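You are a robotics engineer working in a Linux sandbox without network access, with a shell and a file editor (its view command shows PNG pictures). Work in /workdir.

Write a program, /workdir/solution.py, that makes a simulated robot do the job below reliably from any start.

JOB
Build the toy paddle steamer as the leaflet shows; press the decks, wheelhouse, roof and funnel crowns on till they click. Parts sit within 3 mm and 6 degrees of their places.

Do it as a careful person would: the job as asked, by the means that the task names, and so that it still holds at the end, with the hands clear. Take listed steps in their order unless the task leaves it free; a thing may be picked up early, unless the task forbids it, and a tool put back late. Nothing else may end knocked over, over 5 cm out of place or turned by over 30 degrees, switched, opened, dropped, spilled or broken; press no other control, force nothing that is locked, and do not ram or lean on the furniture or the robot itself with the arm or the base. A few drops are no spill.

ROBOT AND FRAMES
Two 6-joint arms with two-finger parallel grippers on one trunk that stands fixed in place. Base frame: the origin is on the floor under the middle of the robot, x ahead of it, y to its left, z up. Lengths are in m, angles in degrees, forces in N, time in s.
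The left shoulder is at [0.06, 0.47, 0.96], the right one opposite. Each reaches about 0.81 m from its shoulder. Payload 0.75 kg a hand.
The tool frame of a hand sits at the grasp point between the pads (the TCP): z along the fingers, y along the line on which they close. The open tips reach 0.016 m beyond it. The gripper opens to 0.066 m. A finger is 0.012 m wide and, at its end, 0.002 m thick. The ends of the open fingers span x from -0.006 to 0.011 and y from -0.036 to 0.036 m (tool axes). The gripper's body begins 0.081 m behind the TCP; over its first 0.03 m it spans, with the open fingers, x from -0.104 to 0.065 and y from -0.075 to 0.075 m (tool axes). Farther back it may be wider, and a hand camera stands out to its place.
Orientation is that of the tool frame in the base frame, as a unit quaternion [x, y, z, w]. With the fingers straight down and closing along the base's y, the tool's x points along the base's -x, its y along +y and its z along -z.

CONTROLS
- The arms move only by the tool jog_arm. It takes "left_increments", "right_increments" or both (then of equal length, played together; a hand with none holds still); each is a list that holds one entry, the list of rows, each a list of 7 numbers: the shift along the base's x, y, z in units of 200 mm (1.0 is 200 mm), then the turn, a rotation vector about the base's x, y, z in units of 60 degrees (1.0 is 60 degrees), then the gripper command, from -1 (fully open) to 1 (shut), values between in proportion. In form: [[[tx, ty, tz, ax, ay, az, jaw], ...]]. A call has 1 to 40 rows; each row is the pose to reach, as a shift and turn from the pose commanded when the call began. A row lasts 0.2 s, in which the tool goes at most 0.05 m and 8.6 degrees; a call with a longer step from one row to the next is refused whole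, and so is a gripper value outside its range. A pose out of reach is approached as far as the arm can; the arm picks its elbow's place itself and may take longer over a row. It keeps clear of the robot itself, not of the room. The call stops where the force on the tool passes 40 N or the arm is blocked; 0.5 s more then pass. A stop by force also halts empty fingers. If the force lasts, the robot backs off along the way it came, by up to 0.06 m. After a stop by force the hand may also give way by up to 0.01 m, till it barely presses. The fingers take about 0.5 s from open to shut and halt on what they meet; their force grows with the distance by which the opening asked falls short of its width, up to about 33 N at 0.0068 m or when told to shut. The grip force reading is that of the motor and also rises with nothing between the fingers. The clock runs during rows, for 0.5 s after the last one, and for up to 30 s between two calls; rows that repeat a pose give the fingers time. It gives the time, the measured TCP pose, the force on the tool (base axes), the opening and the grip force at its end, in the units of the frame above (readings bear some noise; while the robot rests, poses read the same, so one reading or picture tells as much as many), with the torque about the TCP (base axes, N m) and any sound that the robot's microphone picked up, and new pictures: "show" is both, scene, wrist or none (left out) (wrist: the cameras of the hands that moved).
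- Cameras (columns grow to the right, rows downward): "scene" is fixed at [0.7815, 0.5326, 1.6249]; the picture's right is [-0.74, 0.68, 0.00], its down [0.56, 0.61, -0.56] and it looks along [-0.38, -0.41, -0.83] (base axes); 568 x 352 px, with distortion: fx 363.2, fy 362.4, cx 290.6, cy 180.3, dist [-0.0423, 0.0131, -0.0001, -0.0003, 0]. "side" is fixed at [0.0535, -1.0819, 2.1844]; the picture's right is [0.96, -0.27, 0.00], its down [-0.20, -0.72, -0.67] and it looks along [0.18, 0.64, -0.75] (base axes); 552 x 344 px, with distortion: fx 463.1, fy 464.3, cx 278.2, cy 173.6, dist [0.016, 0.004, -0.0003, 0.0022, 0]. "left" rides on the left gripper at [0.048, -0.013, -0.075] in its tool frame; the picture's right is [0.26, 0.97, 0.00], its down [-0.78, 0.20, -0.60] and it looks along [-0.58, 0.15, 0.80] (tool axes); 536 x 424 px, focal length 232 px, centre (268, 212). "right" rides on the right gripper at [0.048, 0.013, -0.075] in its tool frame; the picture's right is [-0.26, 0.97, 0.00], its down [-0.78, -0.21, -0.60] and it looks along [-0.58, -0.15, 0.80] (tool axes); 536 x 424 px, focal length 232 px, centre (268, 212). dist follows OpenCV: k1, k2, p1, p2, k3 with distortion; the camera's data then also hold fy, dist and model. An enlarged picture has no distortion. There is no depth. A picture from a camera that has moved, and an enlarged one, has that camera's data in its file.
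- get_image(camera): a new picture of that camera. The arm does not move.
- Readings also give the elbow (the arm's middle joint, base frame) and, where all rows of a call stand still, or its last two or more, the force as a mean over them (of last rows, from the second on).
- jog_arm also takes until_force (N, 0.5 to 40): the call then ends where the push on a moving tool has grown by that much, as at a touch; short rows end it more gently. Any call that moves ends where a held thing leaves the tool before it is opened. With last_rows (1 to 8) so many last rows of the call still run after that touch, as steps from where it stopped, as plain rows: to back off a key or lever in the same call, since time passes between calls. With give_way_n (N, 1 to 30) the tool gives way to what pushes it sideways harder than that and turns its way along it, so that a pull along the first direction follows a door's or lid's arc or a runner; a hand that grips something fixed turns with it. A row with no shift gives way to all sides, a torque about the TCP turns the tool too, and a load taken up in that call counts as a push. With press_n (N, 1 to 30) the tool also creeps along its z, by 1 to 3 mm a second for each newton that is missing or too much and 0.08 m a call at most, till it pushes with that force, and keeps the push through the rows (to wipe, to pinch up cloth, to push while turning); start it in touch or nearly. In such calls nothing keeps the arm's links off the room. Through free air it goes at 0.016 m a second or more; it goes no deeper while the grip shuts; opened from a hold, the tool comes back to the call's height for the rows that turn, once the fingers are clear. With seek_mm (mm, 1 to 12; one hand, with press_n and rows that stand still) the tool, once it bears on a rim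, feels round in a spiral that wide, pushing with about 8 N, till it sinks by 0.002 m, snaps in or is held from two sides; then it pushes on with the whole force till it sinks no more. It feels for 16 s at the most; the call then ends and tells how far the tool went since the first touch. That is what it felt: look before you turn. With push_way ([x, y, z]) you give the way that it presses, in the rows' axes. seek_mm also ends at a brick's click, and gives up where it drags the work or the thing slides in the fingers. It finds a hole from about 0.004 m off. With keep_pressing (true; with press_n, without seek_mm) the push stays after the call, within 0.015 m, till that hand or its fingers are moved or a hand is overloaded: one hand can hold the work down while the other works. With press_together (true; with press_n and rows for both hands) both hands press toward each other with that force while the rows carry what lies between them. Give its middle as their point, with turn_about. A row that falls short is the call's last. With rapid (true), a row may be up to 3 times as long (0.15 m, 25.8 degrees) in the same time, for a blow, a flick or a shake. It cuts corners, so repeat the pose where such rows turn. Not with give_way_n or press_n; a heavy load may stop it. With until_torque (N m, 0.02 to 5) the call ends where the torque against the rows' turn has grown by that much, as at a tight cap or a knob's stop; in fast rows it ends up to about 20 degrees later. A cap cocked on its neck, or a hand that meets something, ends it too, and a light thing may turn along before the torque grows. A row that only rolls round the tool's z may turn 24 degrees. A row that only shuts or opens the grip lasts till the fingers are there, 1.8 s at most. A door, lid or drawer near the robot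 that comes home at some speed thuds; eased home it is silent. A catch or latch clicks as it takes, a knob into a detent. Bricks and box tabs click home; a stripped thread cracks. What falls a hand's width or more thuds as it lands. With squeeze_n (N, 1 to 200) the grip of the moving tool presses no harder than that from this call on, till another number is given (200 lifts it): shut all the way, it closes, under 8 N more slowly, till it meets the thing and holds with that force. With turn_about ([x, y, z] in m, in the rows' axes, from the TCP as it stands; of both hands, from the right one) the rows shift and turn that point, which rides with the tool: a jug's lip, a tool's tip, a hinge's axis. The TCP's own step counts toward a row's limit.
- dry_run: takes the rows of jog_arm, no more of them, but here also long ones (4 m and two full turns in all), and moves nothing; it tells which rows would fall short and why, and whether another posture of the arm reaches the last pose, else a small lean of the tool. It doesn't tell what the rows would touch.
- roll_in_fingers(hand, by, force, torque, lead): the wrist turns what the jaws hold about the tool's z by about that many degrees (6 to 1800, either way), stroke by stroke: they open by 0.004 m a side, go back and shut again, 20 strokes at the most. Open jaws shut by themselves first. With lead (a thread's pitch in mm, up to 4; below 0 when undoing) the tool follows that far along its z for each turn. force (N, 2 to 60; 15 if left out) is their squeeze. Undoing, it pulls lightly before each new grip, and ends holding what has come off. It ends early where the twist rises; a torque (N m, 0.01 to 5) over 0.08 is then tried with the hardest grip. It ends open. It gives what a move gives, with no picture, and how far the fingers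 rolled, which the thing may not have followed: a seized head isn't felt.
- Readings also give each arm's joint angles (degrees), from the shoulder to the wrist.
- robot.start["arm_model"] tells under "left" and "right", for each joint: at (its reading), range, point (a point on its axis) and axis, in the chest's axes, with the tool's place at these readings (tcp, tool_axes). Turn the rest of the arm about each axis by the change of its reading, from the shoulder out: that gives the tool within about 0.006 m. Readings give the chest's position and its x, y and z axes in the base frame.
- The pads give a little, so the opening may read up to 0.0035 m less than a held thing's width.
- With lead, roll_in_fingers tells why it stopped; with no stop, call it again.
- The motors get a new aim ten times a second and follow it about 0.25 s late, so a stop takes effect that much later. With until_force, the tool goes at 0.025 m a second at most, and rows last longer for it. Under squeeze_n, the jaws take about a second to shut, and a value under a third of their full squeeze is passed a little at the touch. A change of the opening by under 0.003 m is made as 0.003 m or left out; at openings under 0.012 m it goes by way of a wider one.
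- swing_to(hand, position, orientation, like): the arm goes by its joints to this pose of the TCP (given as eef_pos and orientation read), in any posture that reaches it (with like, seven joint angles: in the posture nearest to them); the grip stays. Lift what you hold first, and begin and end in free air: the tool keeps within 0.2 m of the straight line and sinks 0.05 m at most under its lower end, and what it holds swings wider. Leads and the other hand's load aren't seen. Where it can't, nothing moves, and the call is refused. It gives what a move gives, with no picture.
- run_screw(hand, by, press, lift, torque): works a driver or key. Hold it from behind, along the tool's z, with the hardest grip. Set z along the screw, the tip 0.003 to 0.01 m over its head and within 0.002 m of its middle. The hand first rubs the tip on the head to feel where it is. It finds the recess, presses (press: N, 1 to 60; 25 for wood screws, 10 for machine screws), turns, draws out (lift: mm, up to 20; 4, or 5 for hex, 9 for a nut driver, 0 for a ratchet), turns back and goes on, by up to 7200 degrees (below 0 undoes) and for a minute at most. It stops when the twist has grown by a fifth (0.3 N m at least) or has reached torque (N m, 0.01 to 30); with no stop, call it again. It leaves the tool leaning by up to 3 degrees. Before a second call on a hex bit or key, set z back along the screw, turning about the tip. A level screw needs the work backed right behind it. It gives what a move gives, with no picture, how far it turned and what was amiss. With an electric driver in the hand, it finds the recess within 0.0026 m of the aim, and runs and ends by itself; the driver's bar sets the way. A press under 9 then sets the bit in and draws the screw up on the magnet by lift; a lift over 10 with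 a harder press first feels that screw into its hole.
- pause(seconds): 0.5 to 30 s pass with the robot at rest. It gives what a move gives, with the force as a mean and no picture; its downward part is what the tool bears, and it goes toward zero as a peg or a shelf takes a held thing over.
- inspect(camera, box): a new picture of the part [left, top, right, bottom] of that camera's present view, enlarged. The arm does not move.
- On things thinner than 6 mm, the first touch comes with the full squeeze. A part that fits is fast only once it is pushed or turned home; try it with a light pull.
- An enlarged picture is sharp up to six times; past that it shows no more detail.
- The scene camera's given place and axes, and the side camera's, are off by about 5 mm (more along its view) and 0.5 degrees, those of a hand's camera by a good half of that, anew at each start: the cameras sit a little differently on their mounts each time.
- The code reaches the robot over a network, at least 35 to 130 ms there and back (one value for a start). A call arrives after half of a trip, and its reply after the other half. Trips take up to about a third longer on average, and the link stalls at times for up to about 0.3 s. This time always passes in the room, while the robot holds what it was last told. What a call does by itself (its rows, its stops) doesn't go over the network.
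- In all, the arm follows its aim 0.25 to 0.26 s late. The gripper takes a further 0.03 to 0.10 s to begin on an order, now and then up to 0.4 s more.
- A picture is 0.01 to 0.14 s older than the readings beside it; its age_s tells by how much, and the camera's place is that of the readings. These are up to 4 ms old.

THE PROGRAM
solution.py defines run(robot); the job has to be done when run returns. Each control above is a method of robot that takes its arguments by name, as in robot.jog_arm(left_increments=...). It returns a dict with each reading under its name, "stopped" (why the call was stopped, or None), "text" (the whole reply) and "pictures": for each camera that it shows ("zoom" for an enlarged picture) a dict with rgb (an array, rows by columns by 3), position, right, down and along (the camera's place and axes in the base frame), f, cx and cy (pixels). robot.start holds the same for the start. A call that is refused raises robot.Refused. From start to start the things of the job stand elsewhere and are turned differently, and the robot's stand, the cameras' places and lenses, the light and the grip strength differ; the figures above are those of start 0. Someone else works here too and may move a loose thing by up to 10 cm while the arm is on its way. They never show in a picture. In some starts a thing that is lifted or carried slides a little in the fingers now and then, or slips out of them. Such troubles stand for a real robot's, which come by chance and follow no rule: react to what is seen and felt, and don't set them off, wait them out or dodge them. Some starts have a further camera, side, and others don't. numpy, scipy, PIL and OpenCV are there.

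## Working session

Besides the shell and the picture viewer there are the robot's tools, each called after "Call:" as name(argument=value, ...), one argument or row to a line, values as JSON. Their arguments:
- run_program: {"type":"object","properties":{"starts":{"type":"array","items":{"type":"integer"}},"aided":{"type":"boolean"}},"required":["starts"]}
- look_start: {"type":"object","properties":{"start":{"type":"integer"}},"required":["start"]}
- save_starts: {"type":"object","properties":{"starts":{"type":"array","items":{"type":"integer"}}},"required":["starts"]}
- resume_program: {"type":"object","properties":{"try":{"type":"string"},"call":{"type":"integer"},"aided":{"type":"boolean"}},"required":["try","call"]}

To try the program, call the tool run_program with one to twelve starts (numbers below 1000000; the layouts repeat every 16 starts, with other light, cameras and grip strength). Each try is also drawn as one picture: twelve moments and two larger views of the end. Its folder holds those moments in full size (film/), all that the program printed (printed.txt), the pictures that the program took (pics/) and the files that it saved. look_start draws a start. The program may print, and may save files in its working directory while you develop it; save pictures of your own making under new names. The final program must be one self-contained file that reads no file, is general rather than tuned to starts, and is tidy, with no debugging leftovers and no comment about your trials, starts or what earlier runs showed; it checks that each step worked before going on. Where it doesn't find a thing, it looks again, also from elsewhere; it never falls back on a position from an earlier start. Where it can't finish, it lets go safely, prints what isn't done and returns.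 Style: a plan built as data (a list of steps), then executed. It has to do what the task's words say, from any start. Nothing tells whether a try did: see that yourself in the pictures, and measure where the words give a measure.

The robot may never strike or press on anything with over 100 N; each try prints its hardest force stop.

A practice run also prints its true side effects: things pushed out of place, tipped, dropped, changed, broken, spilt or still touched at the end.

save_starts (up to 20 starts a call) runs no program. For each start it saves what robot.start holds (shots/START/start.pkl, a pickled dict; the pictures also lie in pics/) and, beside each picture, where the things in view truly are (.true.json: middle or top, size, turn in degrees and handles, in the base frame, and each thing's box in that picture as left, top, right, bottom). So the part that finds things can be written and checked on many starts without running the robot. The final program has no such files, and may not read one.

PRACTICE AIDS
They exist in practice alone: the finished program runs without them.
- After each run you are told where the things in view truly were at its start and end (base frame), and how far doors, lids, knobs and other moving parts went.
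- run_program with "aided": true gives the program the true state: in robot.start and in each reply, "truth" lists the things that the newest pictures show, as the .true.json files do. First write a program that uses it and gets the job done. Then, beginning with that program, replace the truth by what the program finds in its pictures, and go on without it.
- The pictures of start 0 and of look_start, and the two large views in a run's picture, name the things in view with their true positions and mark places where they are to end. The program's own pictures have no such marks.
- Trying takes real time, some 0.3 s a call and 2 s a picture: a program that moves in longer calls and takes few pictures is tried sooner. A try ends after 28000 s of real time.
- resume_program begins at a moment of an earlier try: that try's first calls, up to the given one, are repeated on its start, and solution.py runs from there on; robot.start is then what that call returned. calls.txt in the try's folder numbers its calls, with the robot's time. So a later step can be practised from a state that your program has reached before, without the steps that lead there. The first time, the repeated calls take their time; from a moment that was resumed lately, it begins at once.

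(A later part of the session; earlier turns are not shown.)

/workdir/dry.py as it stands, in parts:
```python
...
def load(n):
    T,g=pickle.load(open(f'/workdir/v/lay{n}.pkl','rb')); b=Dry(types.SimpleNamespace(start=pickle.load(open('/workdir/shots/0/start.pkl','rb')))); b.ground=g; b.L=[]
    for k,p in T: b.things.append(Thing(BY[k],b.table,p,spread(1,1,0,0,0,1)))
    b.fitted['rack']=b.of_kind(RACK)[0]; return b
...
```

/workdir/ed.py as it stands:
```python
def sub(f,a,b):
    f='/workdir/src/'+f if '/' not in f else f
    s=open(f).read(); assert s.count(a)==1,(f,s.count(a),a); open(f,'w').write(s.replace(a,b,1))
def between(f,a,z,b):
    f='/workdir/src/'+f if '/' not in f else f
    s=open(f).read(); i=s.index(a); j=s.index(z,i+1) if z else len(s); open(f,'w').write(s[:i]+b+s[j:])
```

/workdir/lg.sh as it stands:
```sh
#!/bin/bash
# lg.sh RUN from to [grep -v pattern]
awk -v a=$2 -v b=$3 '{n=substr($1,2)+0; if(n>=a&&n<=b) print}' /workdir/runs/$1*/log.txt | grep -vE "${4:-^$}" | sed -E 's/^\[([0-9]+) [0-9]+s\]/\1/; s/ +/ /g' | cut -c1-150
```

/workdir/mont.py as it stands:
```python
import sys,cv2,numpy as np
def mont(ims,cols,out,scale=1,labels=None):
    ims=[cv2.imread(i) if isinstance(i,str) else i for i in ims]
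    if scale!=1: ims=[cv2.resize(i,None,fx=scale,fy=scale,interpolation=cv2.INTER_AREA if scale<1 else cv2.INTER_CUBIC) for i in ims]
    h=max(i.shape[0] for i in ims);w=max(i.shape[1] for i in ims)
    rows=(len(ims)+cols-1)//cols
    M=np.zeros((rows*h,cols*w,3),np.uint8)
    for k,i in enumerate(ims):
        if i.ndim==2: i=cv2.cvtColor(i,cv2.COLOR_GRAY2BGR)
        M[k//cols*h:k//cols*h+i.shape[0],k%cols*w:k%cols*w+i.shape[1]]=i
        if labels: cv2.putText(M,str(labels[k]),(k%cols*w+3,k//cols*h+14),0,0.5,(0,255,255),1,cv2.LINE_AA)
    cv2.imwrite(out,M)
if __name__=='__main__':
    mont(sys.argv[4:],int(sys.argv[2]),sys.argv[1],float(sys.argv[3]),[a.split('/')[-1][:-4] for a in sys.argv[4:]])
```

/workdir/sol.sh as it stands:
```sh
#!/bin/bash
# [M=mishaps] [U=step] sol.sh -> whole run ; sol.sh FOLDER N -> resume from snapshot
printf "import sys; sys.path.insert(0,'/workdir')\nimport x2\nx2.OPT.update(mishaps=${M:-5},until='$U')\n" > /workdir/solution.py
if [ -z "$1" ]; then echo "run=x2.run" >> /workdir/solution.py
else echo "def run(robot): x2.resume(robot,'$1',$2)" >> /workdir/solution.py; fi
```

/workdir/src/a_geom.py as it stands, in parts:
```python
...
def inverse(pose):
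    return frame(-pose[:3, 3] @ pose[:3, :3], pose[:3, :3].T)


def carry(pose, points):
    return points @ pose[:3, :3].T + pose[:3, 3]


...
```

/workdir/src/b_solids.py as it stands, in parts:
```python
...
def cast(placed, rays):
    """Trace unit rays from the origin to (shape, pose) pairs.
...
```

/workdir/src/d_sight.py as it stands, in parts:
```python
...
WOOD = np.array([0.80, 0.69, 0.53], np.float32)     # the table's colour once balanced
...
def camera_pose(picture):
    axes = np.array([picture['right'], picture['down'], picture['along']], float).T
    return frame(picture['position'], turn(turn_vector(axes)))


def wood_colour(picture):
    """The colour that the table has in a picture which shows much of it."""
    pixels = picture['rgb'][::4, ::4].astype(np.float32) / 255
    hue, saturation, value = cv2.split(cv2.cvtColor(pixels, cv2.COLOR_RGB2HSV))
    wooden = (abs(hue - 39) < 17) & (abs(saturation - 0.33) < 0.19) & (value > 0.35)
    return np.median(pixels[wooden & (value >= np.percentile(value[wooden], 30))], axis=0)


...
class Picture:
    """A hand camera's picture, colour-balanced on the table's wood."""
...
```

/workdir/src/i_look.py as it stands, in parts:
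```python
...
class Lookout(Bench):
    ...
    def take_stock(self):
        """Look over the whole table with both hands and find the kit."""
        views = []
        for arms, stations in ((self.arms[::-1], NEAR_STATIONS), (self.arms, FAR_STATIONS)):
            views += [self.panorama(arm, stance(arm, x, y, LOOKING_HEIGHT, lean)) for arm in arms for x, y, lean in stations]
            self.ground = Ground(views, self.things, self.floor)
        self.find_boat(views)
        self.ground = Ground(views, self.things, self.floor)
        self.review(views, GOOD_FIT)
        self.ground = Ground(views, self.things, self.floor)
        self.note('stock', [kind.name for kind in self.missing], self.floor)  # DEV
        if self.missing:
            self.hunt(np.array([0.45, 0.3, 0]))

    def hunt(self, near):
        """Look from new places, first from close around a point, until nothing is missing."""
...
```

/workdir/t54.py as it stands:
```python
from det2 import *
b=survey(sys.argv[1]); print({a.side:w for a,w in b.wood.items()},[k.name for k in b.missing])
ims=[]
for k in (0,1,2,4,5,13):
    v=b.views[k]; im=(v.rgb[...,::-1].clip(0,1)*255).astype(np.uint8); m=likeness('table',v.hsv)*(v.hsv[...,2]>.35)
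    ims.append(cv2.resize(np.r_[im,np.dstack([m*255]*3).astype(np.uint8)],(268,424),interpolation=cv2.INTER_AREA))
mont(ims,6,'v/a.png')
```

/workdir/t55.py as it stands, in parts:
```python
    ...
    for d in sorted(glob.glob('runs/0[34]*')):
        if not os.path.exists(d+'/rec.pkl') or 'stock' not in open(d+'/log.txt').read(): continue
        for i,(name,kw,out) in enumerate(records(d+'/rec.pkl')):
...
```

```bash
cd /workdir && sed -i "s#if not os.path.exists(d+'/rec.pkl')#if not os.path.exists(d+'/log.txt') or not os.path.exists(d+'/rec.pkl')#" t55.py && python t55.py
```

```text
('033_start35', 'right') [   0.96    0.95    0.92   39.05    0.32    0.76    0.65 1379.  ]
('036_start37', 'right') [   0.94    0.91    0.87   37.5     0.32    0.69    0.59 1404.  ]
('036_start38', 'right') [   0.92    0.89    0.85   36.43    0.35    0.63    0.71 1513.  ]
('038_start38', 'left') [   0.96    0.95    0.92   36.56    0.35    0.73    0.43 1517.  ]
('044_start26', 'left') [   1.02    1.05    1.08   37.89    0.22    1.      0.63 2311.  ]
('044_start31', 'left') [   0.96    0.93    0.88   34.4     0.41    0.72    0.46 1703.  ]
('045_start22', 'left') [   0.94    0.91    0.86   33.6     0.38    0.77    0.38 1394.  ]
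('045_start55', 'left') [   0.96    0.94    0.9    34.41    0.39    0.68    0.42 1554.  ]
('045_start64', 'right') [   1.27    1.46    1.59  107.37    0.11    0.71    0.67 2406.  ]
('016_start2', 'left') [   1.03    1.05    1.08   34.81    0.34    0.94    0.62 2253.  ]
('017_start11', 'left') [   1.03    1.05    1.08   34.      0.29    0.82    0.69 2553.  ]
('017_start13', 'right') [   0.93    0.91    0.92   36.34    0.38    0.74    0.59 2445.  ]
('017_start14', 'left') [   1.04    1.06    1.08   33.43    0.35    0.78    0.67 2423.  ]
('017_start9', 'left') [   1.02    1.04    1.1    40.      0.26    0.71    0.55 2030.  ]
80
[[   0.92     0.891    0.847   29.189    0.106    0.631    0.381 1302.   ]
 [   0.958    0.926    0.897   32.482    0.179    0.682    0.435 1507.55 ]
 [   1.005    1.006    1.      36.955    0.297    0.773    0.634 2260.   ]
 [   1.042    1.053    1.077   42.378    0.378    0.915    0.763 3044.1  ]
 [   1.269    1.457    1.586  107.368    0.409    0.996    0.829 3480.   ]]
```

```bash
cd /workdir && python - <<'E'
from ed import *
between('d_sight.py','def wood_colour','def sharpened','''def wood_colour(picture):
    """The colour that the table has in a picture which shows much of it, whatever the camera's colour cast."""
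    rgb = cv2.blur(picture['rgb'], (3, 3)) / np.float32(255)
    spots = carry(inverse(camera_pose(picture)), np.mgrid[0.36:0.58:0.005, -0.4:0.3:0.005, 0.74:1].reshape(3, -1).T)
    places = spots[None, :, :2] / spots[:, 2:] * picture['f'] + (picture['cx'], picture['cy'])
    middling = cv2.remap(rgb, places.astype(np.float32), None, cv2.INTER_NEAREST)[0]
    rough = np.median(middling[middling.min(1) > 0.5 * np.percentile(middling.min(1), 85)], 0)
    hue, saturation, value = cv2.split(cv2.cvtColor(rgb * (WOOD / rough), cv2.COLOR_RGB2HSV))
    wooden = (abs(hue - 37) < 15) & (abs(saturation - 0.36) < 0.18) & (value > 0.38)
    return np.median(rgb[wooden & (value >= np.percentile(value[wooden], 30))], axis=0)


''')
E
cat > t56.py <<'E'
from reg import *
def old(picture):
    pixels = picture['rgb'][::4, ::4].astype(np.float32) / 255
    hue, saturation, value = cv2.split(cv2.cvtColor(pixels, cv2.COLOR_RGB2HSV))
    wooden = (abs(hue - 39) < 17) & (abs(saturation - 0.33) < 0.19) & (value > 0.35)
    return np.median(pixels[wooden & (value >= np.percentile(value[wooden], 30))], axis=0)
P=pickle.load(open('v/first.pkl','rb')); R=[]
for k,p in P.items():
    a=old(p); b=wood_colour(p); R.append([*b/a,*cv2.cvtColor(b[None,None],cv2.COLOR_RGB2HSV)[0,0]])
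    if abs(b/a-1).max()>.04: print(k,np.round(R[-1],2))
print(np.percentile(R,[0,5,50,95,100],axis=0).round(3))
E
python t56.py; python t54.py 045_start64
```

```text
('033_start32', 'right') [ 1.03  1.03  1.06 39.34  0.27  0.9 ]
('036_start34', 'right') [ 1.    1.01  1.04 38.18  0.16  0.8 ]
('044_start31', 'left') [ 0.99  0.98  0.96 35.49  0.37  0.75]
('045_start64', 'right') [  1.24   1.42   1.52 100.     0.12   0.69]
[[  0.982   0.971   0.96   29.589   0.12    0.671]
 [  0.99    0.985   0.978  32.234   0.177   0.686]
 [  1.      1.      1.     36.89    0.292   0.784]
 [  1.014   1.017   1.037  42.143   0.374   0.926]
 [  1.238   1.417   1.517 100.      0.413   0.98 ]]
{'right': array([0.631, 0.686, 0.604], dtype=float32), 'left': array([0.725, 0.631, 0.494], dtype=float32)} []
```

View /workdir/v/a.png

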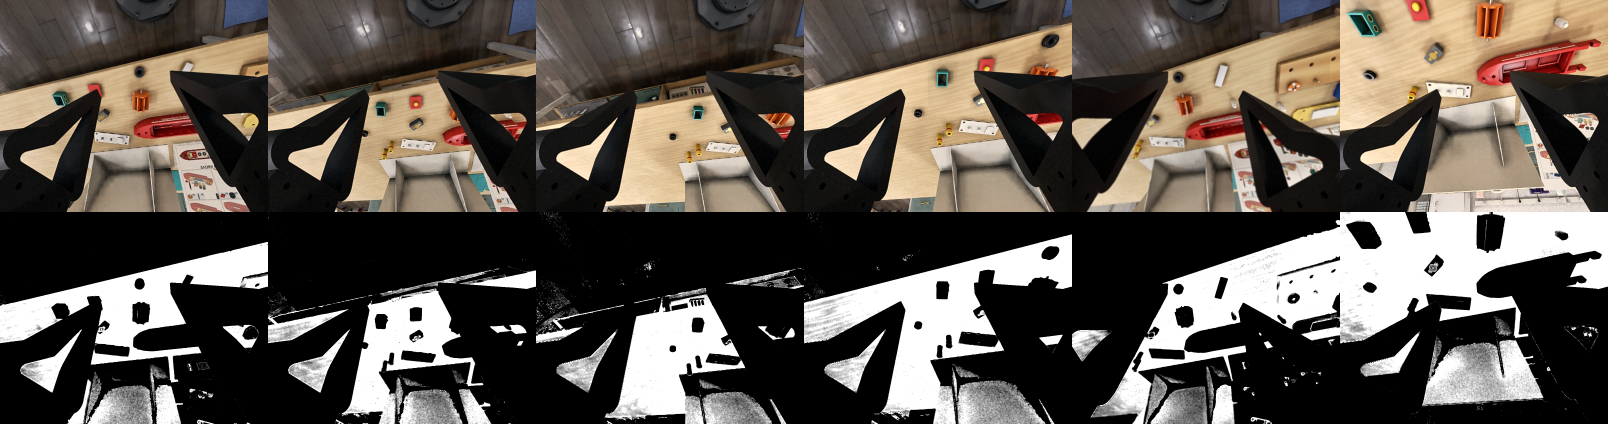

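Call:
save_starts(
  starts=[100,101,102,103,104,105,106,107,108,109,110,111,112,113,114,115,116,117,118,119],
)

```text
shots/100: start.pkl, pics/000_scene.true.json, pics/000_right.true.json, pics/000_left.true.json, pics/000_side.true.json
shots/101: start.pkl, pics/000_scene.true.json, pics/000_right.true.json, pics/000_left.true.json, pics/000_side.true.json
shots/102: start.pkl, pics/000_scene.true.json, pics/000_right.true.json, pics/000_left.true.json, pics/000_side.true.json
shots/103: start.pkl, pics/000_scene.true.json, pics/000_right.true.json, pics/000_left.true.json, pics/000_side.true.json
shots/104: start.pkl, pics/000_scene.true.json, pics/000_right.true.json, pics/000_left.true.json, pics/000_side.true.json
shots/105: start.pkl, pics/000_scene.true.json, pics/000_right.true.json, pics/000_left.true.json, pics/000_side.true.json
shots/106: start.pkl, pics/000_scene.true.json, pics/000_right.true.json, pics/000_left.true.json, pics/000_side.true.json
shots/107: start.pkl, pics/000_scene.true.json, pics/000_right.true.json, pics/000_left.true.json, pics/000_side.true.json
shots/108: start.pkl, pics/000_scene.true.json, pics/000_right.true.json, pics/000_left.true.json, pics/000_side.true.json
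shots/109: start.pkl, pics/000_scene.true.json, pics/000_right.true.json, pics/000_left.true.json, pics/000_side.true.json
shots/110: start.pkl, pics/000_scene.true.json, pics/000_right.true.json, pics/000_left.true.json, pics/000_side.true.json
shots/111: start.pkl, pics/000_scene.true.json, pics/000_right.true.json, pics/000_left.true.json, pics/000_side.true.json
shots/112: start.pkl, pics/000_scene.true.json, pics/000_right.true.json, pics/000_left.true.json, pics/000_side.true.json
shots/113: start.pkl, pics/000_scene.true.json, pics/000_right.true.json, pics/000_left.true.json, pics/000_side.true.json
shots/114: start.pkl, pics/000_scene.true.json, pics/000_right.true.json, pics/000_left.true.json, pics/000_side.true.json
shots/115: start.pkl, pics/000_scene.true.json, pics/000_right.true.json, pics/000_left.true.json, pics/000_side.true.json
shots/116: start.pkl, pics/000_scene.true.json, pics/000_right.true.json, pics/000_left.true.json, pics/000_side.true.json
shots/117: start.pkl, pics/000_scene.true.json, pics/000_right.true.json, pics/000_left.true.json, pics/000_side.true.json
shots/118: start.pkl, pics/000_scene.true.json, pics/000_right.true.json, pics/000_left.true.json, pics/000_side.true.json
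shots/119: start.pkl, pics/000_scene.true.json, pics/000_right.true.json, pics/000_left.true.json, pics/000_side.true.json
```

Call:
save_starts(
  starts=[120,121,122,123,124,125,126,127,128,129,130,131,132,133,134,135,136,137,138,139],
)

```text
shots/120: start.pkl, pics/000_scene.true.json, pics/000_right.true.json, pics/000_left.true.json, pics/000_side.true.json
shots/121: start.pkl, pics/000_scene.true.json, pics/000_right.true.json, pics/000_left.true.json, pics/000_side.true.json
shots/122: start.pkl, pics/000_scene.true.json, pics/000_right.true.json, pics/000_left.true.json, pics/000_side.true.json
shots/123: start.pkl, pics/000_scene.true.json, pics/000_right.true.json, pics/000_left.true.json, pics/000_side.true.json
shots/124: start.pkl, pics/000_scene.true.json, pics/000_right.true.json, pics/000_left.true.json, pics/000_side.true.json
shots/125: start.pkl, pics/000_scene.true.json, pics/000_right.true.json, pics/000_left.true.json, pics/000_side.true.json
shots/126: start.pkl, pics/000_scene.true.json, pics/000_right.true.json, pics/000_left.true.json, pics/000_side.true.json
shots/127: start.pkl, pics/000_scene.true.json, pics/000_right.true.json, pics/000_left.true.json, pics/000_side.true.json
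shots/128: start.pkl, pics/000_scene.true.json, pics/000_right.true.json, pics/000_left.true.json, pics/000_side.true.json
shots/129: start.pkl, pics/000_scene.true.json, pics/000_right.true.json, pics/000_left.true.json, pics/000_side.true.json
shots/130: start.pkl, pics/000_scene.true.json, pics/000_right.true.json, pics/000_left.true.json, pics/000_side.true.json
shots/131: start.pkl, pics/000_scene.true.json, pics/000_right.true.json, pics/000_left.true.json, pics/000_side.true.json
shots/132: start.pkl, pics/000_scene.true.json, pics/000_right.true.json, pics/000_left.true.json, pics/000_side.true.json
shots/133: start.pkl, pics/000_scene.true.json, pics/000_right.true.json, pics/000_left.true.json, pics/000_side.true.json
shots/134: start.pkl, pics/000_scene.true.json, pics/000_right.true.json, pics/000_left.true.json, pics/000_side.true.json
shots/135: start.pkl, pics/000_scene.true.json, pics/000_right.true.json, pics/000_left.true.json, pics/000_side.true.json
shots/136: start.pkl, pics/000_scene.true.json, pics/000_right.true.json, pics/000_left.true.json, pics/000_side.true.json
shots/137: start.pkl, pics/000_scene.true.json, pics/000_right.true.json, pics/000_left.true.json, pics/000_side.true.json
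shots/138: start.pkl, pics/000_scene.true.json, pics/000_right.true.json, pics/000_left.true.json, pics/000_side.true.json
shots/139: start.pkl, pics/000_scene.true.json, pics/000_right.true.json, pics/000_left.true.json, pics/000_side.true.json
```

Call:
save_starts(
  starts=[140,141,142,143,144,145,146,147,148,149,150,151,152,153,154,155,156,157,158,159],
)

```text
shots/140: start.pkl, pics/000_scene.true.json, pics/000_right.true.json, pics/000_left.true.json, pics/000_side.true.json
shots/141: start.pkl, pics/000_scene.true.json, pics/000_right.true.json, pics/000_left.true.json, pics/000_side.true.json
shots/142: start.pkl, pics/000_scene.true.json, pics/000_right.true.json, pics/000_left.true.json, pics/000_side.true.json
shots/143: start.pkl, pics/000_scene.true.json, pics/000_right.true.json, pics/000_left.true.json, pics/000_side.true.json
shots/144: start.pkl, pics/000_scene.true.json, pics/000_right.true.json, pics/000_left.true.json, pics/000_side.true.json
shots/145: start.pkl, pics/000_scene.true.json, pics/000_right.true.json, pics/000_left.true.json, pics/000_side.true.json
shots/146: start.pkl, pics/000_scene.true.json, pics/000_right.true.json, pics/000_left.true.json, pics/000_side.true.json
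shots/147: start.pkl, pics/000_scene.true.json, pics/000_right.true.json, pics/000_left.true.json, pics/000_side.true.json
shots/148: start.pkl, pics/000_scene.true.json, pics/000_right.true.json, pics/000_left.true.json, pics/000_side.true.json
shots/149: start.pkl, pics/000_scene.true.json, pics/000_right.true.json, pics/000_left.true.json, pics/000_side.true.json
shots/150: start.pkl, pics/000_scene.true.json, pics/000_right.true.json, pics/000_left.true.json, pics/000_side.true.json
shots/151: start.pkl, pics/000_scene.true.json, pics/000_right.true.json, pics/000_left.true.json, pics/000_side.true.json
shots/152: start.pkl, pics/000_scene.true.json, pics/000_right.true.json, pics/000_left.true.json, pics/000_side.true.json
shots/153: start.pkl, pics/000_scene.true.json, pics/000_right.true.json, pics/000_left.true.json, pics/000_side.true.json
shots/154: start.pkl, pics/000_scene.true.json, pics/000_right.true.json, pics/000_left.true.json, pics/000_side.true.json
shots/155: start.pkl, pics/000_scene.true.json, pics/000_right.true.json, pics/000_left.true.json, pics/000_side.true.json
shots/156: start.pkl, pics/000_scene.true.json, pics/000_right.true.json, pics/000_left.true.json, pics/000_side.true.json
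shots/157: start.pkl, pics/000_scene.true.json, pics/000_right.true.json, pics/000_left.true.json, pics/000_side.true.json
shots/158: start.pkl, pics/000_scene.true.json, pics/000_right.true.json, pics/000_left.true.json, pics/000_side.true.json
shots/159: start.pkl, pics/000_scene.true.json, pics/000_right.true.json, pics/000_left.true.json, pics/000_side.true.json
```

```bash
cd /workdir && cat > t57.py <<'E'
from reg import *
from mont import mont
R=[];K=[];P=[]
for n in range(100,160):
    s=pickle.load(open(f'shots/{n}/start.pkl','rb'))
    for side in('left','right'):
        p=s['pictures'][side]; w=wood_colour(p); g=p['rgb'].astype(np.float32).mean(2)
        noise=np.median(abs(g-cv2.GaussianBlur(g,(0,0),1)))/w.mean(); G=lambda g:np.percentile(np.hypot(*np.gradient(g)),99.5); sharp=G(g)/G(cv2.GaussianBlur(g,(0,0),2))
        R.append([w.max(),w[0]/w[1],w[2]/w[1],noise,sharp,(p['rgb'].max(2)>253).mean(),np.percentile(g,15)/255/w.mean()]); K.append(f'{n}{side[0]}'); P.append((p,w))
R=np.array(R); pick=[]
for j,name in enumerate('value r/g b/g noise sharp clip black'.split()):
    o=np.argsort(R[:,j]); print(name,'med %.2f'%np.median(R[:,j]),[(K[i],round(float(R[i,j]),2)) for i in [*o[:3],*o[-3:]]]); pick+=[o[0],o[-1]]
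pick=pick[:10]
mont([cv2.resize(np.r_[P[i][0]['rgb'][...,::-1],(Picture(*P[i]).rgb[...,::-1].clip(0,1)*255).astype(np.uint8)],(240,380),interpolation=cv2.INTER_AREA) for i in pick],5,'v/a.png',1,[K[i] for i in pick])
E
python t57.py
```

```text
value med 0.76 [('150l', 0.6), ('121l', 0.63), ('149l', 0.63), ('139r', 0.94), ('156l', 0.96), ('100r', 0.96)]
r/g med 1.14 [('156r', 1.01), ('140r', 1.03), ('114l', 1.06), ('103l', 1.26), ('147r', 1.27), ('134l', 1.27)]
b/g med 0.79 [('155l', 0.7), ('104l', 0.7), ('147l', 0.7), ('144r', 0.86), ('112r', 0.87), ('123r', 0.87)]
noise med 1.37 [('124r', 0.83), ('158r', 0.85), ('143r', 0.92), ('141l', 2.56), ('146r', 2.84), ('146l', 2.9)]
sharp med 2.68 [('108r', 1.87), ('128r', 1.87), ('141r', 1.88), ('110l', 3.87), ('113l', 4.27), ('150l', 4.3)]
clip med 0.00 [('102r', 0.0), ('103l', 0.0), ('102l', 0.0), ('138l', 0.07), ('100r', 0.09), ('156l', 0.11)]
black med 0.12 [('146r', 0.08), ('153r', 0.08), ('137r', 0.08), ('109l', 0.18), ('101r', 0.19), ('148r', 0.19)]
```

View /workdir/v/a.png

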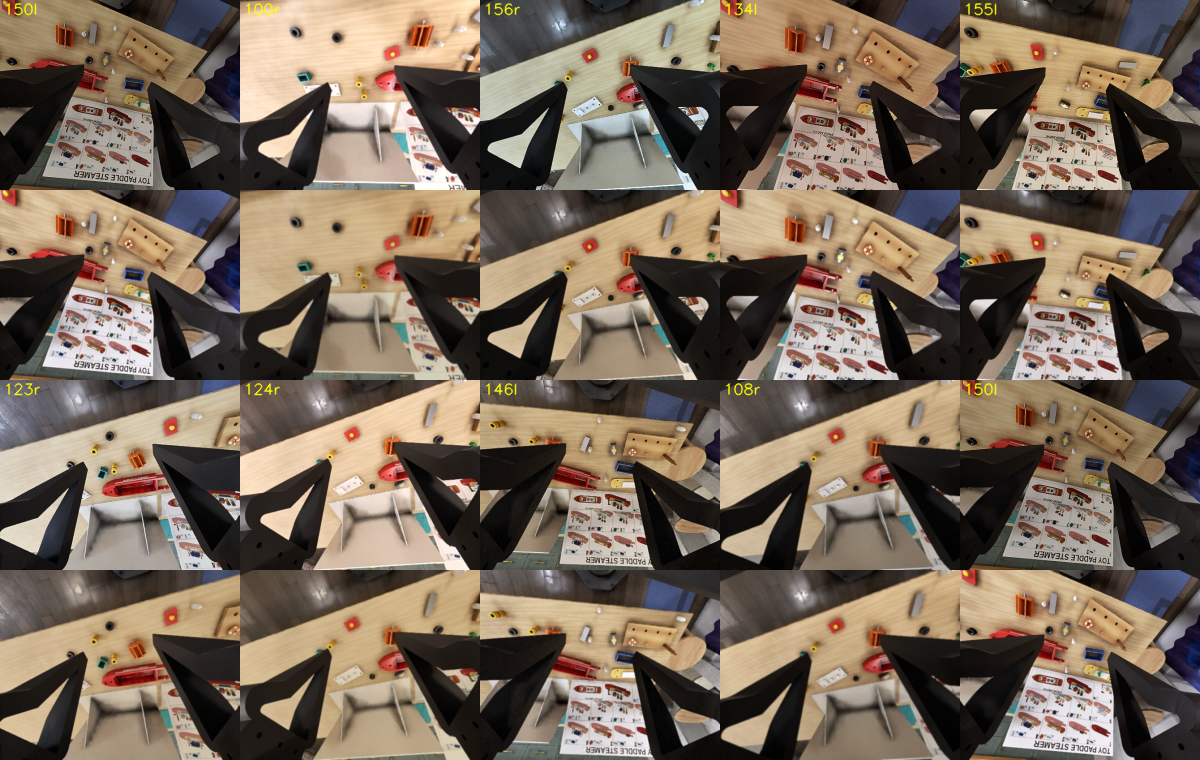

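```bash
cd /workdir && ./lg.sh 045_start18 112 137 approach | cut -c1-130; grep -m2 "adopt hull" runs/045_start18/log.txt; python - <<'E'
from ed import *
sub('i_look.py','''        if self.missing:
            self.hunt(np.array([0.45, 0.3, 0]))
''','''        views.clear()
        if self.missing:
            self.hunt(np.array([0.45, 0.3, 0]))
''')
E
./sol.sh
```

```text
112 down 0.0 [0.6 0.5 1.2] F [0.2, 0.1, 2.2] 
115 look ballast 0.93 d1.3/0.3
115 PLACED table ballast [0.4 0.2 0.1] [ 0. -0. 0.2]
115 LEG hull -> hull right cost 7.4 tilt 15/15 skew 0 pinch [ 10. -31. 19.] spare [16. 16.] [ 0.5 -0.04] [ 0.42 -0.03] real 261 cp
117 look hull 0.07 d0.3/0.1
117 MISHAP the hull is not where it was
133 adopt hull 0 least 0.58 [0.41 0.36 0.64] [ 0.449 -0.017 0.739] [ 0. -0. 1.]
133 adopt hull 1 least 0.58 [0.88 0.85 0.97] [ 0.45 -0.011 0.739] [-0. -0. 1.]
133 adopt hull 1 least 0.90 [0.89 0.85 0.96] [ 0.45 -0.011 0.739] [-0. -0. 1.]
133 adopt hull 1 least 0.90 [0.49 0.48 0.72] [0.452 0.007 0.739] [-0. 0. 1.]
133 hunt []
133 LEG hull -> hull right cost 15.8 tilt 5/5 skew 0 pinch [ 10. -31. 19.] spare [16. 16.] [ 0.42 -0.02] [ 0.42 -0.03] real 274 cp
135 look hull 0.83 d0.3/0.0
[67 49s] adopt hull 0 least 0.58 [0.84 0.87 0.87 0.86] [ 0.533 -0.03   0.74 ] [0. 0. 1.]
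[67 49s] adopt hull 1 least 0.86 [0.44 0.44 0.51 0.53] [ 0.536 -0.032  0.74 ] [0. 0. 1.]
```

Call:
run_program(
  starts=[100,156,146,141,128],
)

```text
start 100: the program crashed; ended at 956 s after 825 calls; force stops 0; side effects: none; picture: runs/049_start100/film.png
truly, at the start (base frame, m): boat hull middle [0.482, 0.016, 0.759], turned -100.0 degrees; ballast bar middle [0.332, 0.173, 0.742], turned -124.0 degrees; clockwork motor middle [0.335, 0.368, 0.745], turned -32.0 degrees; paddle wheel middle [0.34, 0.015, 0.759], turned -98.0 degrees; deck pillar middle [0.309, 0.286, 0.755], turned 171.0 degrees; deck pillar middle [0.423, 0.161, 0.755], turned -148.0 degrees; deck pillar middle [0.342, 0.114, 0.755], turned 26.0 degrees; deck pillar middle [0.37, 0.07, 0.755], turned -110.0 degrees; boat funnel middle [0.503, -0.165, 0.757], turned 164.0 degrees; boat funnel middle [0.449, -0.174, 0.757], turned 77.0 degrees; boat saloon middle [0.394, 0.422, 0.748], turned 172.0 degrees; boat mast middle [0.471, 0.345, 0.786], turned -94.0 degrees; boat flag middle [0.62, 0.285, 0.742], turned 93.0 degrees; life ring middle [0.463, 0.215, 0.764], turned -94.0 degrees; main deck middle [0.556, 0.26, 0.744], turned -99.0 degrees; funnel crown middle [0.269, -0.325, 0.742], turned -143.0 degrees
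truly, at the end (base frame, m): boat hull middle [0.356, -0.015, 0.759], turned -152.0 degrees; ballast bar middle [0.328, -0.03, 0.746], turned 28.0 degrees; paddle wheel middle [0.465, 0.045, 0.763], turned 28.0 degrees; deck pillar middle [0.304, -0.021, 0.784], turned -24.0 degrees; deck pillar middle [0.407, 0.035, 0.784], turned -100.0 degrees; deck pillar middle [0.426, 0.002, 0.784], turned -3.0 degrees; deck pillar middle [0.322, -0.054, 0.784], turned 163.0 degrees; boat funnel middle [0.367, -0.008, 0.827], turned 176.0 degrees; boat funnel middle [0.397, 0.008, 0.827], turned 151.0 degrees; boat saloon middle [0.365, -0.009, 0.784], turned -152.0 degrees; boat mast middle [0.275, -0.058, 0.804], turned -65.0 degrees; boat flag middle [0.62, 0.282, 0.742], turned 97.0 degrees; life ring middle [0.252, -0.071, 0.775], turned -144.0 degrees; main deck middle [0.36, -0.012, 0.772], turned -152.0 degrees; funnel crown middle [0.367, -0.008, 0.848], turned 95.0 degrees; funnel crown middle [0.397, 0.008, 0.848], turned -139.0 degrees
perform(step)
    ~~~~~~~~~~~~~~~^^^^^^
  File "/workdir/x2.py", line 21, in perform
    super().perform(step)
    ~~~~~~~~~~~~~~~^^^^^^
  File "/workdir/src/j_work.py", line 351, in perform
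    self.recover(*mishap.args[1:])
    ~~~~~~~~~~~~^^^^^^^^^^^^^^^^^^
  File "/workdir/x2.py", line 19, in recover
    super().recover(*a)
    ~~~~~~~~~~~~~~~^^^^
  File "/workdir/src/j_work.py", line 368, in recover
    self.hunt(near)
    ~~~~~~~~~^^^^^^
  File "/workdir/src/i_look.py", line 188, in hunt
    views += [self.panorama(arm, pose) for pose in group]
              ~~~~~~~~~~~~~^^^^^^^^^^^
  File "/workdir/src/i_look.py", line 93, in panorama
    view = View(sharpened(whole, tiles), self.wood.setdefault(arm, wood_colour(whole)), arm)
                                                                   ~~~~~~~~~~~^^^^^^^
  File "/workdir/src/d_sight.py", line 65, in wood_colour
    return np.median(rgb[wooden & (value >= np.percentile(value[wooden], 30))], axis=0)
                                            ~~~~~~~~~~~~~^^^^^^^^^^^^^^^^^^^
    return _quantile_unchecked(
        a, q, axis, out, overwrite_input, method, keepdims, weights)
    return _ureduce(a,
                    func=_quantile_ureduce_func,
    ...<5 lines>...
                    overwrite_input=overwrite_input,
                    method=method)
    r = func(a, **kwargs)
    result = _quantile(arr,
                       quantiles=q,
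    ...<2 lines>...
                       out=out,
                       weights=wgt)
    slices_having_nans = np.isnan(arr[-1, ...])
                                  ~~~^^^^^^^^^
IndexError: index -1 is out of bounds for axis 0 with size 0

start 156: the program ran to its end; ended at 945 s after 823 calls; force stops 0; side effects: none; picture: runs/049_start156/film.png
truly, at the start (base frame, m): boat hull middle [0.53, 0.02, 0.76], turned -88.0 degrees; ballast bar middle [0.361, 0.063, 0.743], turned -9.0 degrees; clockwork motor middle [0.612, -0.029, 0.746], turned 118.0 degrees; paddle wheel middle [0.425, -0.055, 0.76], turned -101.0 degrees; deck pillar middle [0.395, 0.188, 0.756], turned 163.0 degrees; deck pillar middle [0.468, 0.429, 0.756], turned 79.0 degrees; deck pillar middle [0.332, 0.272, 0.756], turned 97.0 degrees; deck pillar middle [0.3, 0.115, 0.756], turned 150.0 degrees; boat funnel middle [0.405, -0.264, 0.758], turned -115.0 degrees; boat funnel middle [0.603, -0.393, 0.758], turned -75.0 degrees; boat saloon middle [0.482, 0.357, 0.749], turned -92.0 degrees; boat mast middle [0.413, 0.358, 0.787], turned -87.0 degrees; boat flag middle [0.499, 0.22, 0.745], turned -147.0 degrees; life ring middle [0.42, 0.228, 0.765], turned -87.0 degrees; main deck middle [0.563, 0.295, 0.744], turned -90.0 degrees; funnel crown middle [0.603, -0.151, 0.742], turned 105.0 degrees
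truly, at the end (base frame, m): boat hull middle [0.394, -0.011, 0.76], turned 130.0 degrees; ballast bar middle [0.374, 0.013, 0.747], turned -50.0 degrees; clockwork motor middle [0.43, -0.054, 0.75], turned 129.0 degrees; paddle wheel middle [0.473, -0.106, 0.763], turned 130.0 degrees; deck pillar middle [0.377, 0.039, 0.785], turned -124.0 degrees; deck pillar middle [0.348, 0.015, 0.785], turned -146.0 degrees; boat funnel middle [0.424, -0.047, 0.827], turned 142.0 degrees; boat funnel middle [0.402, -0.021, 0.827], turned 69.0 degrees; boat saloon middle [0.4, -0.019, 0.785], turned -50.0 degrees; boat mast middle [0.335, 0.06, 0.805], turned 122.0 degrees; boat flag middle [0.344, 0.05, 0.843], turned 131.0 degrees; life ring middle [0.318, 0.08, 0.776], turned 9.0 degrees; main deck middle [0.397, -0.015, 0.773], turned 130.0 degrees; funnel crown middle [0.402, -0.021, 0.849], turned -141.0 degrees; funnel crown middle [0.424, -0.047, 0.849], turned -177.0 degrees; upper deck middle [0.4, -0.019, 0.808], turned 129.0 degrees

start 146: the program ran to its end; ended at 930 s after 822 calls; force stops 0; side effects: none; picture: runs/049_start146/film.png
truly, at the start (base frame, m): boat hull middle [0.529, -0.032, 0.762], turned -96.0 degrees; ballast bar middle [0.375, 0.019, 0.745], turned -12.0 degrees; clockwork motor middle [0.37, 0.13, 0.748], turned -159.0 degrees; paddle wheel middle [0.406, -0.094, 0.761], turned -95.0 degrees; deck pillar middle [0.283, 0.054, 0.758], turned 145.0 degrees; deck pillar middle [0.507, 0.136, 0.758], turned 114.0 degrees; deck pillar middle [0.246, 0.324, 0.758], turned -16.0 degrees; deck pillar middle [0.386, 0.042, 0.758], turned -80.0 degrees; boat funnel middle [0.372, -0.268, 0.76], turned 180.0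 degrees; boat funnel middle [0.397, -0.157, 0.76], turned -133.0 degrees; boat saloon middle [0.436, 0.202, 0.75], turned -88.0 degrees; boat mast middle [0.343, 0.326, 0.789], turned -83.0 degrees; boat flag middle [0.511, 0.296, 0.758], turned 91.0 degrees; life ring middle [0.358, 0.197, 0.767], turned -83.0 degrees; main deck middle [0.521, 0.253, 0.746], turned -78.0 degrees; funnel crown middle [0.594, -0.445, 0.744], turned 138.0 degrees
truly, at the end (base frame, m): boat hull middle [0.397, -0.057, 0.762], turned 149.0 degrees; ballast bar middle [0.37, -0.04, 0.749], turned -31.0 degrees; clockwork motor middle [0.444, -0.086, 0.752], turned -31.0 degrees; paddle wheel middle [0.503, -0.12, 0.765], turned -31.0 degrees; deck pillar middle [0.446, -0.109, 0.787], turned 63.0 degrees; deck pillar middle [0.345, -0.048, 0.787], turned 103.0 degrees; deck pillar middle [0.364, -0.015, 0.787], turned 82.0 degrees; deck pillar middle [0.465, -0.076, 0.787], turned -122.0 degrees; boat funnel middle [0.408, -0.064, 0.829], turned 20.0 degrees; boat funnel middle [0.437, -0.081, 0.829], turned -75.0 degrees; boat saloon middle [0.405, -0.062, 0.786], turned -31.0 degrees; boat mast middle [0.318, -0.009, 0.807], turned 117.0 degrees; boat flag middle [0.329, -0.016, 0.845], turned 148.0 degrees; life ring middle [0.296, 0.004, 0.778], turned 136.0 degrees; main deck middle [0.401, -0.06, 0.774], turned 149.0 degrees; funnel crown middle [0.408, -0.064, 0.851], turned -164.0 degrees

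start 141: the program ran to its end; ended at 1035 s after 930 calls; force stops 0; side effects: none; picture: runs/049_start141/film.png
truly, at the start (base frame, m): boat hull middle [0.51, 0.059, 0.763], turned -95.0 degrees; ballast bar middle [0.359, 0.165, 0.746], turned 177.0 degrees; clockwork motor middle [0.39, 0.091, 0.749], turned -86.0 degrees; paddle wheel middle [0.331, 0.025, 0.763], turned -96.0 degrees; deck pillar middle [0.336, 0.43, 0.759], turned 174.0 degrees; deck pillar middle [0.345, 0.354, 0.759], turned -107.0 degrees; deck pillar middle [0.468, 0.27, 0.759], turned 22.0 degrees; deck pillar middle [0.406, 0.484, 0.759], turned 109.0 degrees; boat funnel middle [0.334, -0.147, 0.761], turned 170.0 degrees; boat funnel middle [0.335, 0.079, 0.761], turned 121.0 degrees; boat saloon middle [0.498, 0.355, 0.752], turned -90.0 degrees; boat mast middle [0.431, 0.397, 0.79], turned -96.0 degrees; boat flag middle [0.31, 0.299, 0.748], turned -106.0 degrees; life ring middle [0.418, 0.268, 0.768], turned -96.0 degrees; main deck middle [0.57, 0.343, 0.747], turned -93.0 degrees; funnel crown middle [0.31, -0.24, 0.745], turned -56.0 degrees
truly, at the end (base frame, m): boat hull middle [0.409, 0.039, 0.763], turned 59.0 degrees; ballast bar middle [0.425, 0.067, 0.75], turned -121.0 degrees; clockwork motor middle [0.379, -0.009, 0.753], turned -122.0 degrees; paddle wheel middle [0.345, -0.067, 0.766], turned -121.0 degrees; deck pillar middle [0.389, -0.03, 0.788], turned 172.0 degrees; deck pillar middle [0.418, 0.09, 0.788], turned 156.0 degrees; deck pillar middle [0.356, -0.011, 0.788], turned -137.0 degrees; deck pillar middle [0.45, 0.07, 0.788], turned -52.0 degrees; boat funnel middle [0.401, 0.027, 0.83], turned -98.0 degrees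; boat funnel middle [0.384, -0.002, 0.83], turned 130.0 degrees; boat saloon middle [0.404, 0.031, 0.788], turned -121.0 degrees; boat mast middle [0.457, 0.117, 0.808], turned -14.0 degrees; boat flag middle [0.45, 0.106, 0.846], turned 59.0 degrees; life ring middle [0.47, 0.14, 0.779], turned -39.0 degrees; main deck middle [0.406, 0.034, 0.776], turned 59.0 degrees; funnel crown middle [0.401, 0.027, 0.852], turned 64.0 degrees

start 128: the program ran to its end; ended at 959 s after 856 calls; force stops 0; side effects: none; picture: runs/049_start128/film.png
truly, at the start (base frame, m): boat hull middle [0.538, 0.08, 0.763], turned -77.0 degrees; ballast bar middle [0.361, 0.073, 0.746], turned -16.0 degrees; clockwork motor middle [0.51, -0.158, 0.749], turned -48.0 degrees; paddle wheel middle [0.44, -0.033, 0.763], turned -90.0 degrees; deck pillar middle [0.345, 0.429, 0.759], turned 120.0 degrees; deck pillar middle [0.462, 0.254, 0.759], turned 57.0 degrees; deck pillar middle [0.443, 0.111, 0.759], turned -154.0 degrees; deck pillar middle [0.598, 0.236, 0.759], turned 9.0 degrees; boat funnel middle [0.627, -0.248, 0.761], turned 98.0 degrees; boat funnel middle [0.681, -0.279, 0.761], turned 62.0 degrees; boat saloon middle [0.414, 0.438, 0.752], turned 103.0 degrees; boat mast middle [0.362, 0.385, 0.79], turned -76.0 degrees; boat flag middle [0.265, 0.329, 0.748], turned 170.0 degrees; life ring middle [0.393, 0.259, 0.768], turned -76.0 degrees; main deck middle [0.498, 0.397, 0.747], turned -77.0 degrees; funnel crown middle [0.574, -0.352, 0.745], turned -2.0 degrees
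truly, at the end (base frame, m): boat hull middle [0.429, 0.018, 0.763], turned 81.0 degrees; clockwork motor middle [0.42, -0.037, 0.753], turned 81.0 degrees; paddle wheel middle [0.411, -0.104, 0.766], turned -99.0 degrees; deck pillar middle [0.417, 0.069, 0.788], turned 146.0 degrees; deck pillar middle [0.436, -0.053, 0.788], turned 93.0 degrees; deck pillar middle [0.455, 0.063, 0.788], turned -60.0 degrees; boat funnel middle [0.421, -0.029, 0.83], turned 135.0 degrees; boat funnel middle [0.426, 0.004, 0.83], turned 119.0 degrees; boat saloon middle [0.427, 0.009, 0.788], turned 81.0 degrees; boat mast middle [0.443, 0.109, 0.808], turned 140.0 degrees; boat flag middle [0.441, 0.097, 0.846], turned 81.0 degrees; life ring middle [0.447, 0.135, 0.779], turned 8.0 degrees; main deck middle [0.428, 0.013, 0.776], turned 81.0 degrees; funnel crown middle [0.421, -0.029, 0.852], turned 124.0 degrees; funnel crown middle [0.426, 0.005, 0.853], turned 108.0 degrees; upper deck middle [0.426, 0.007, 0.811], turned 81.0 degrees
```

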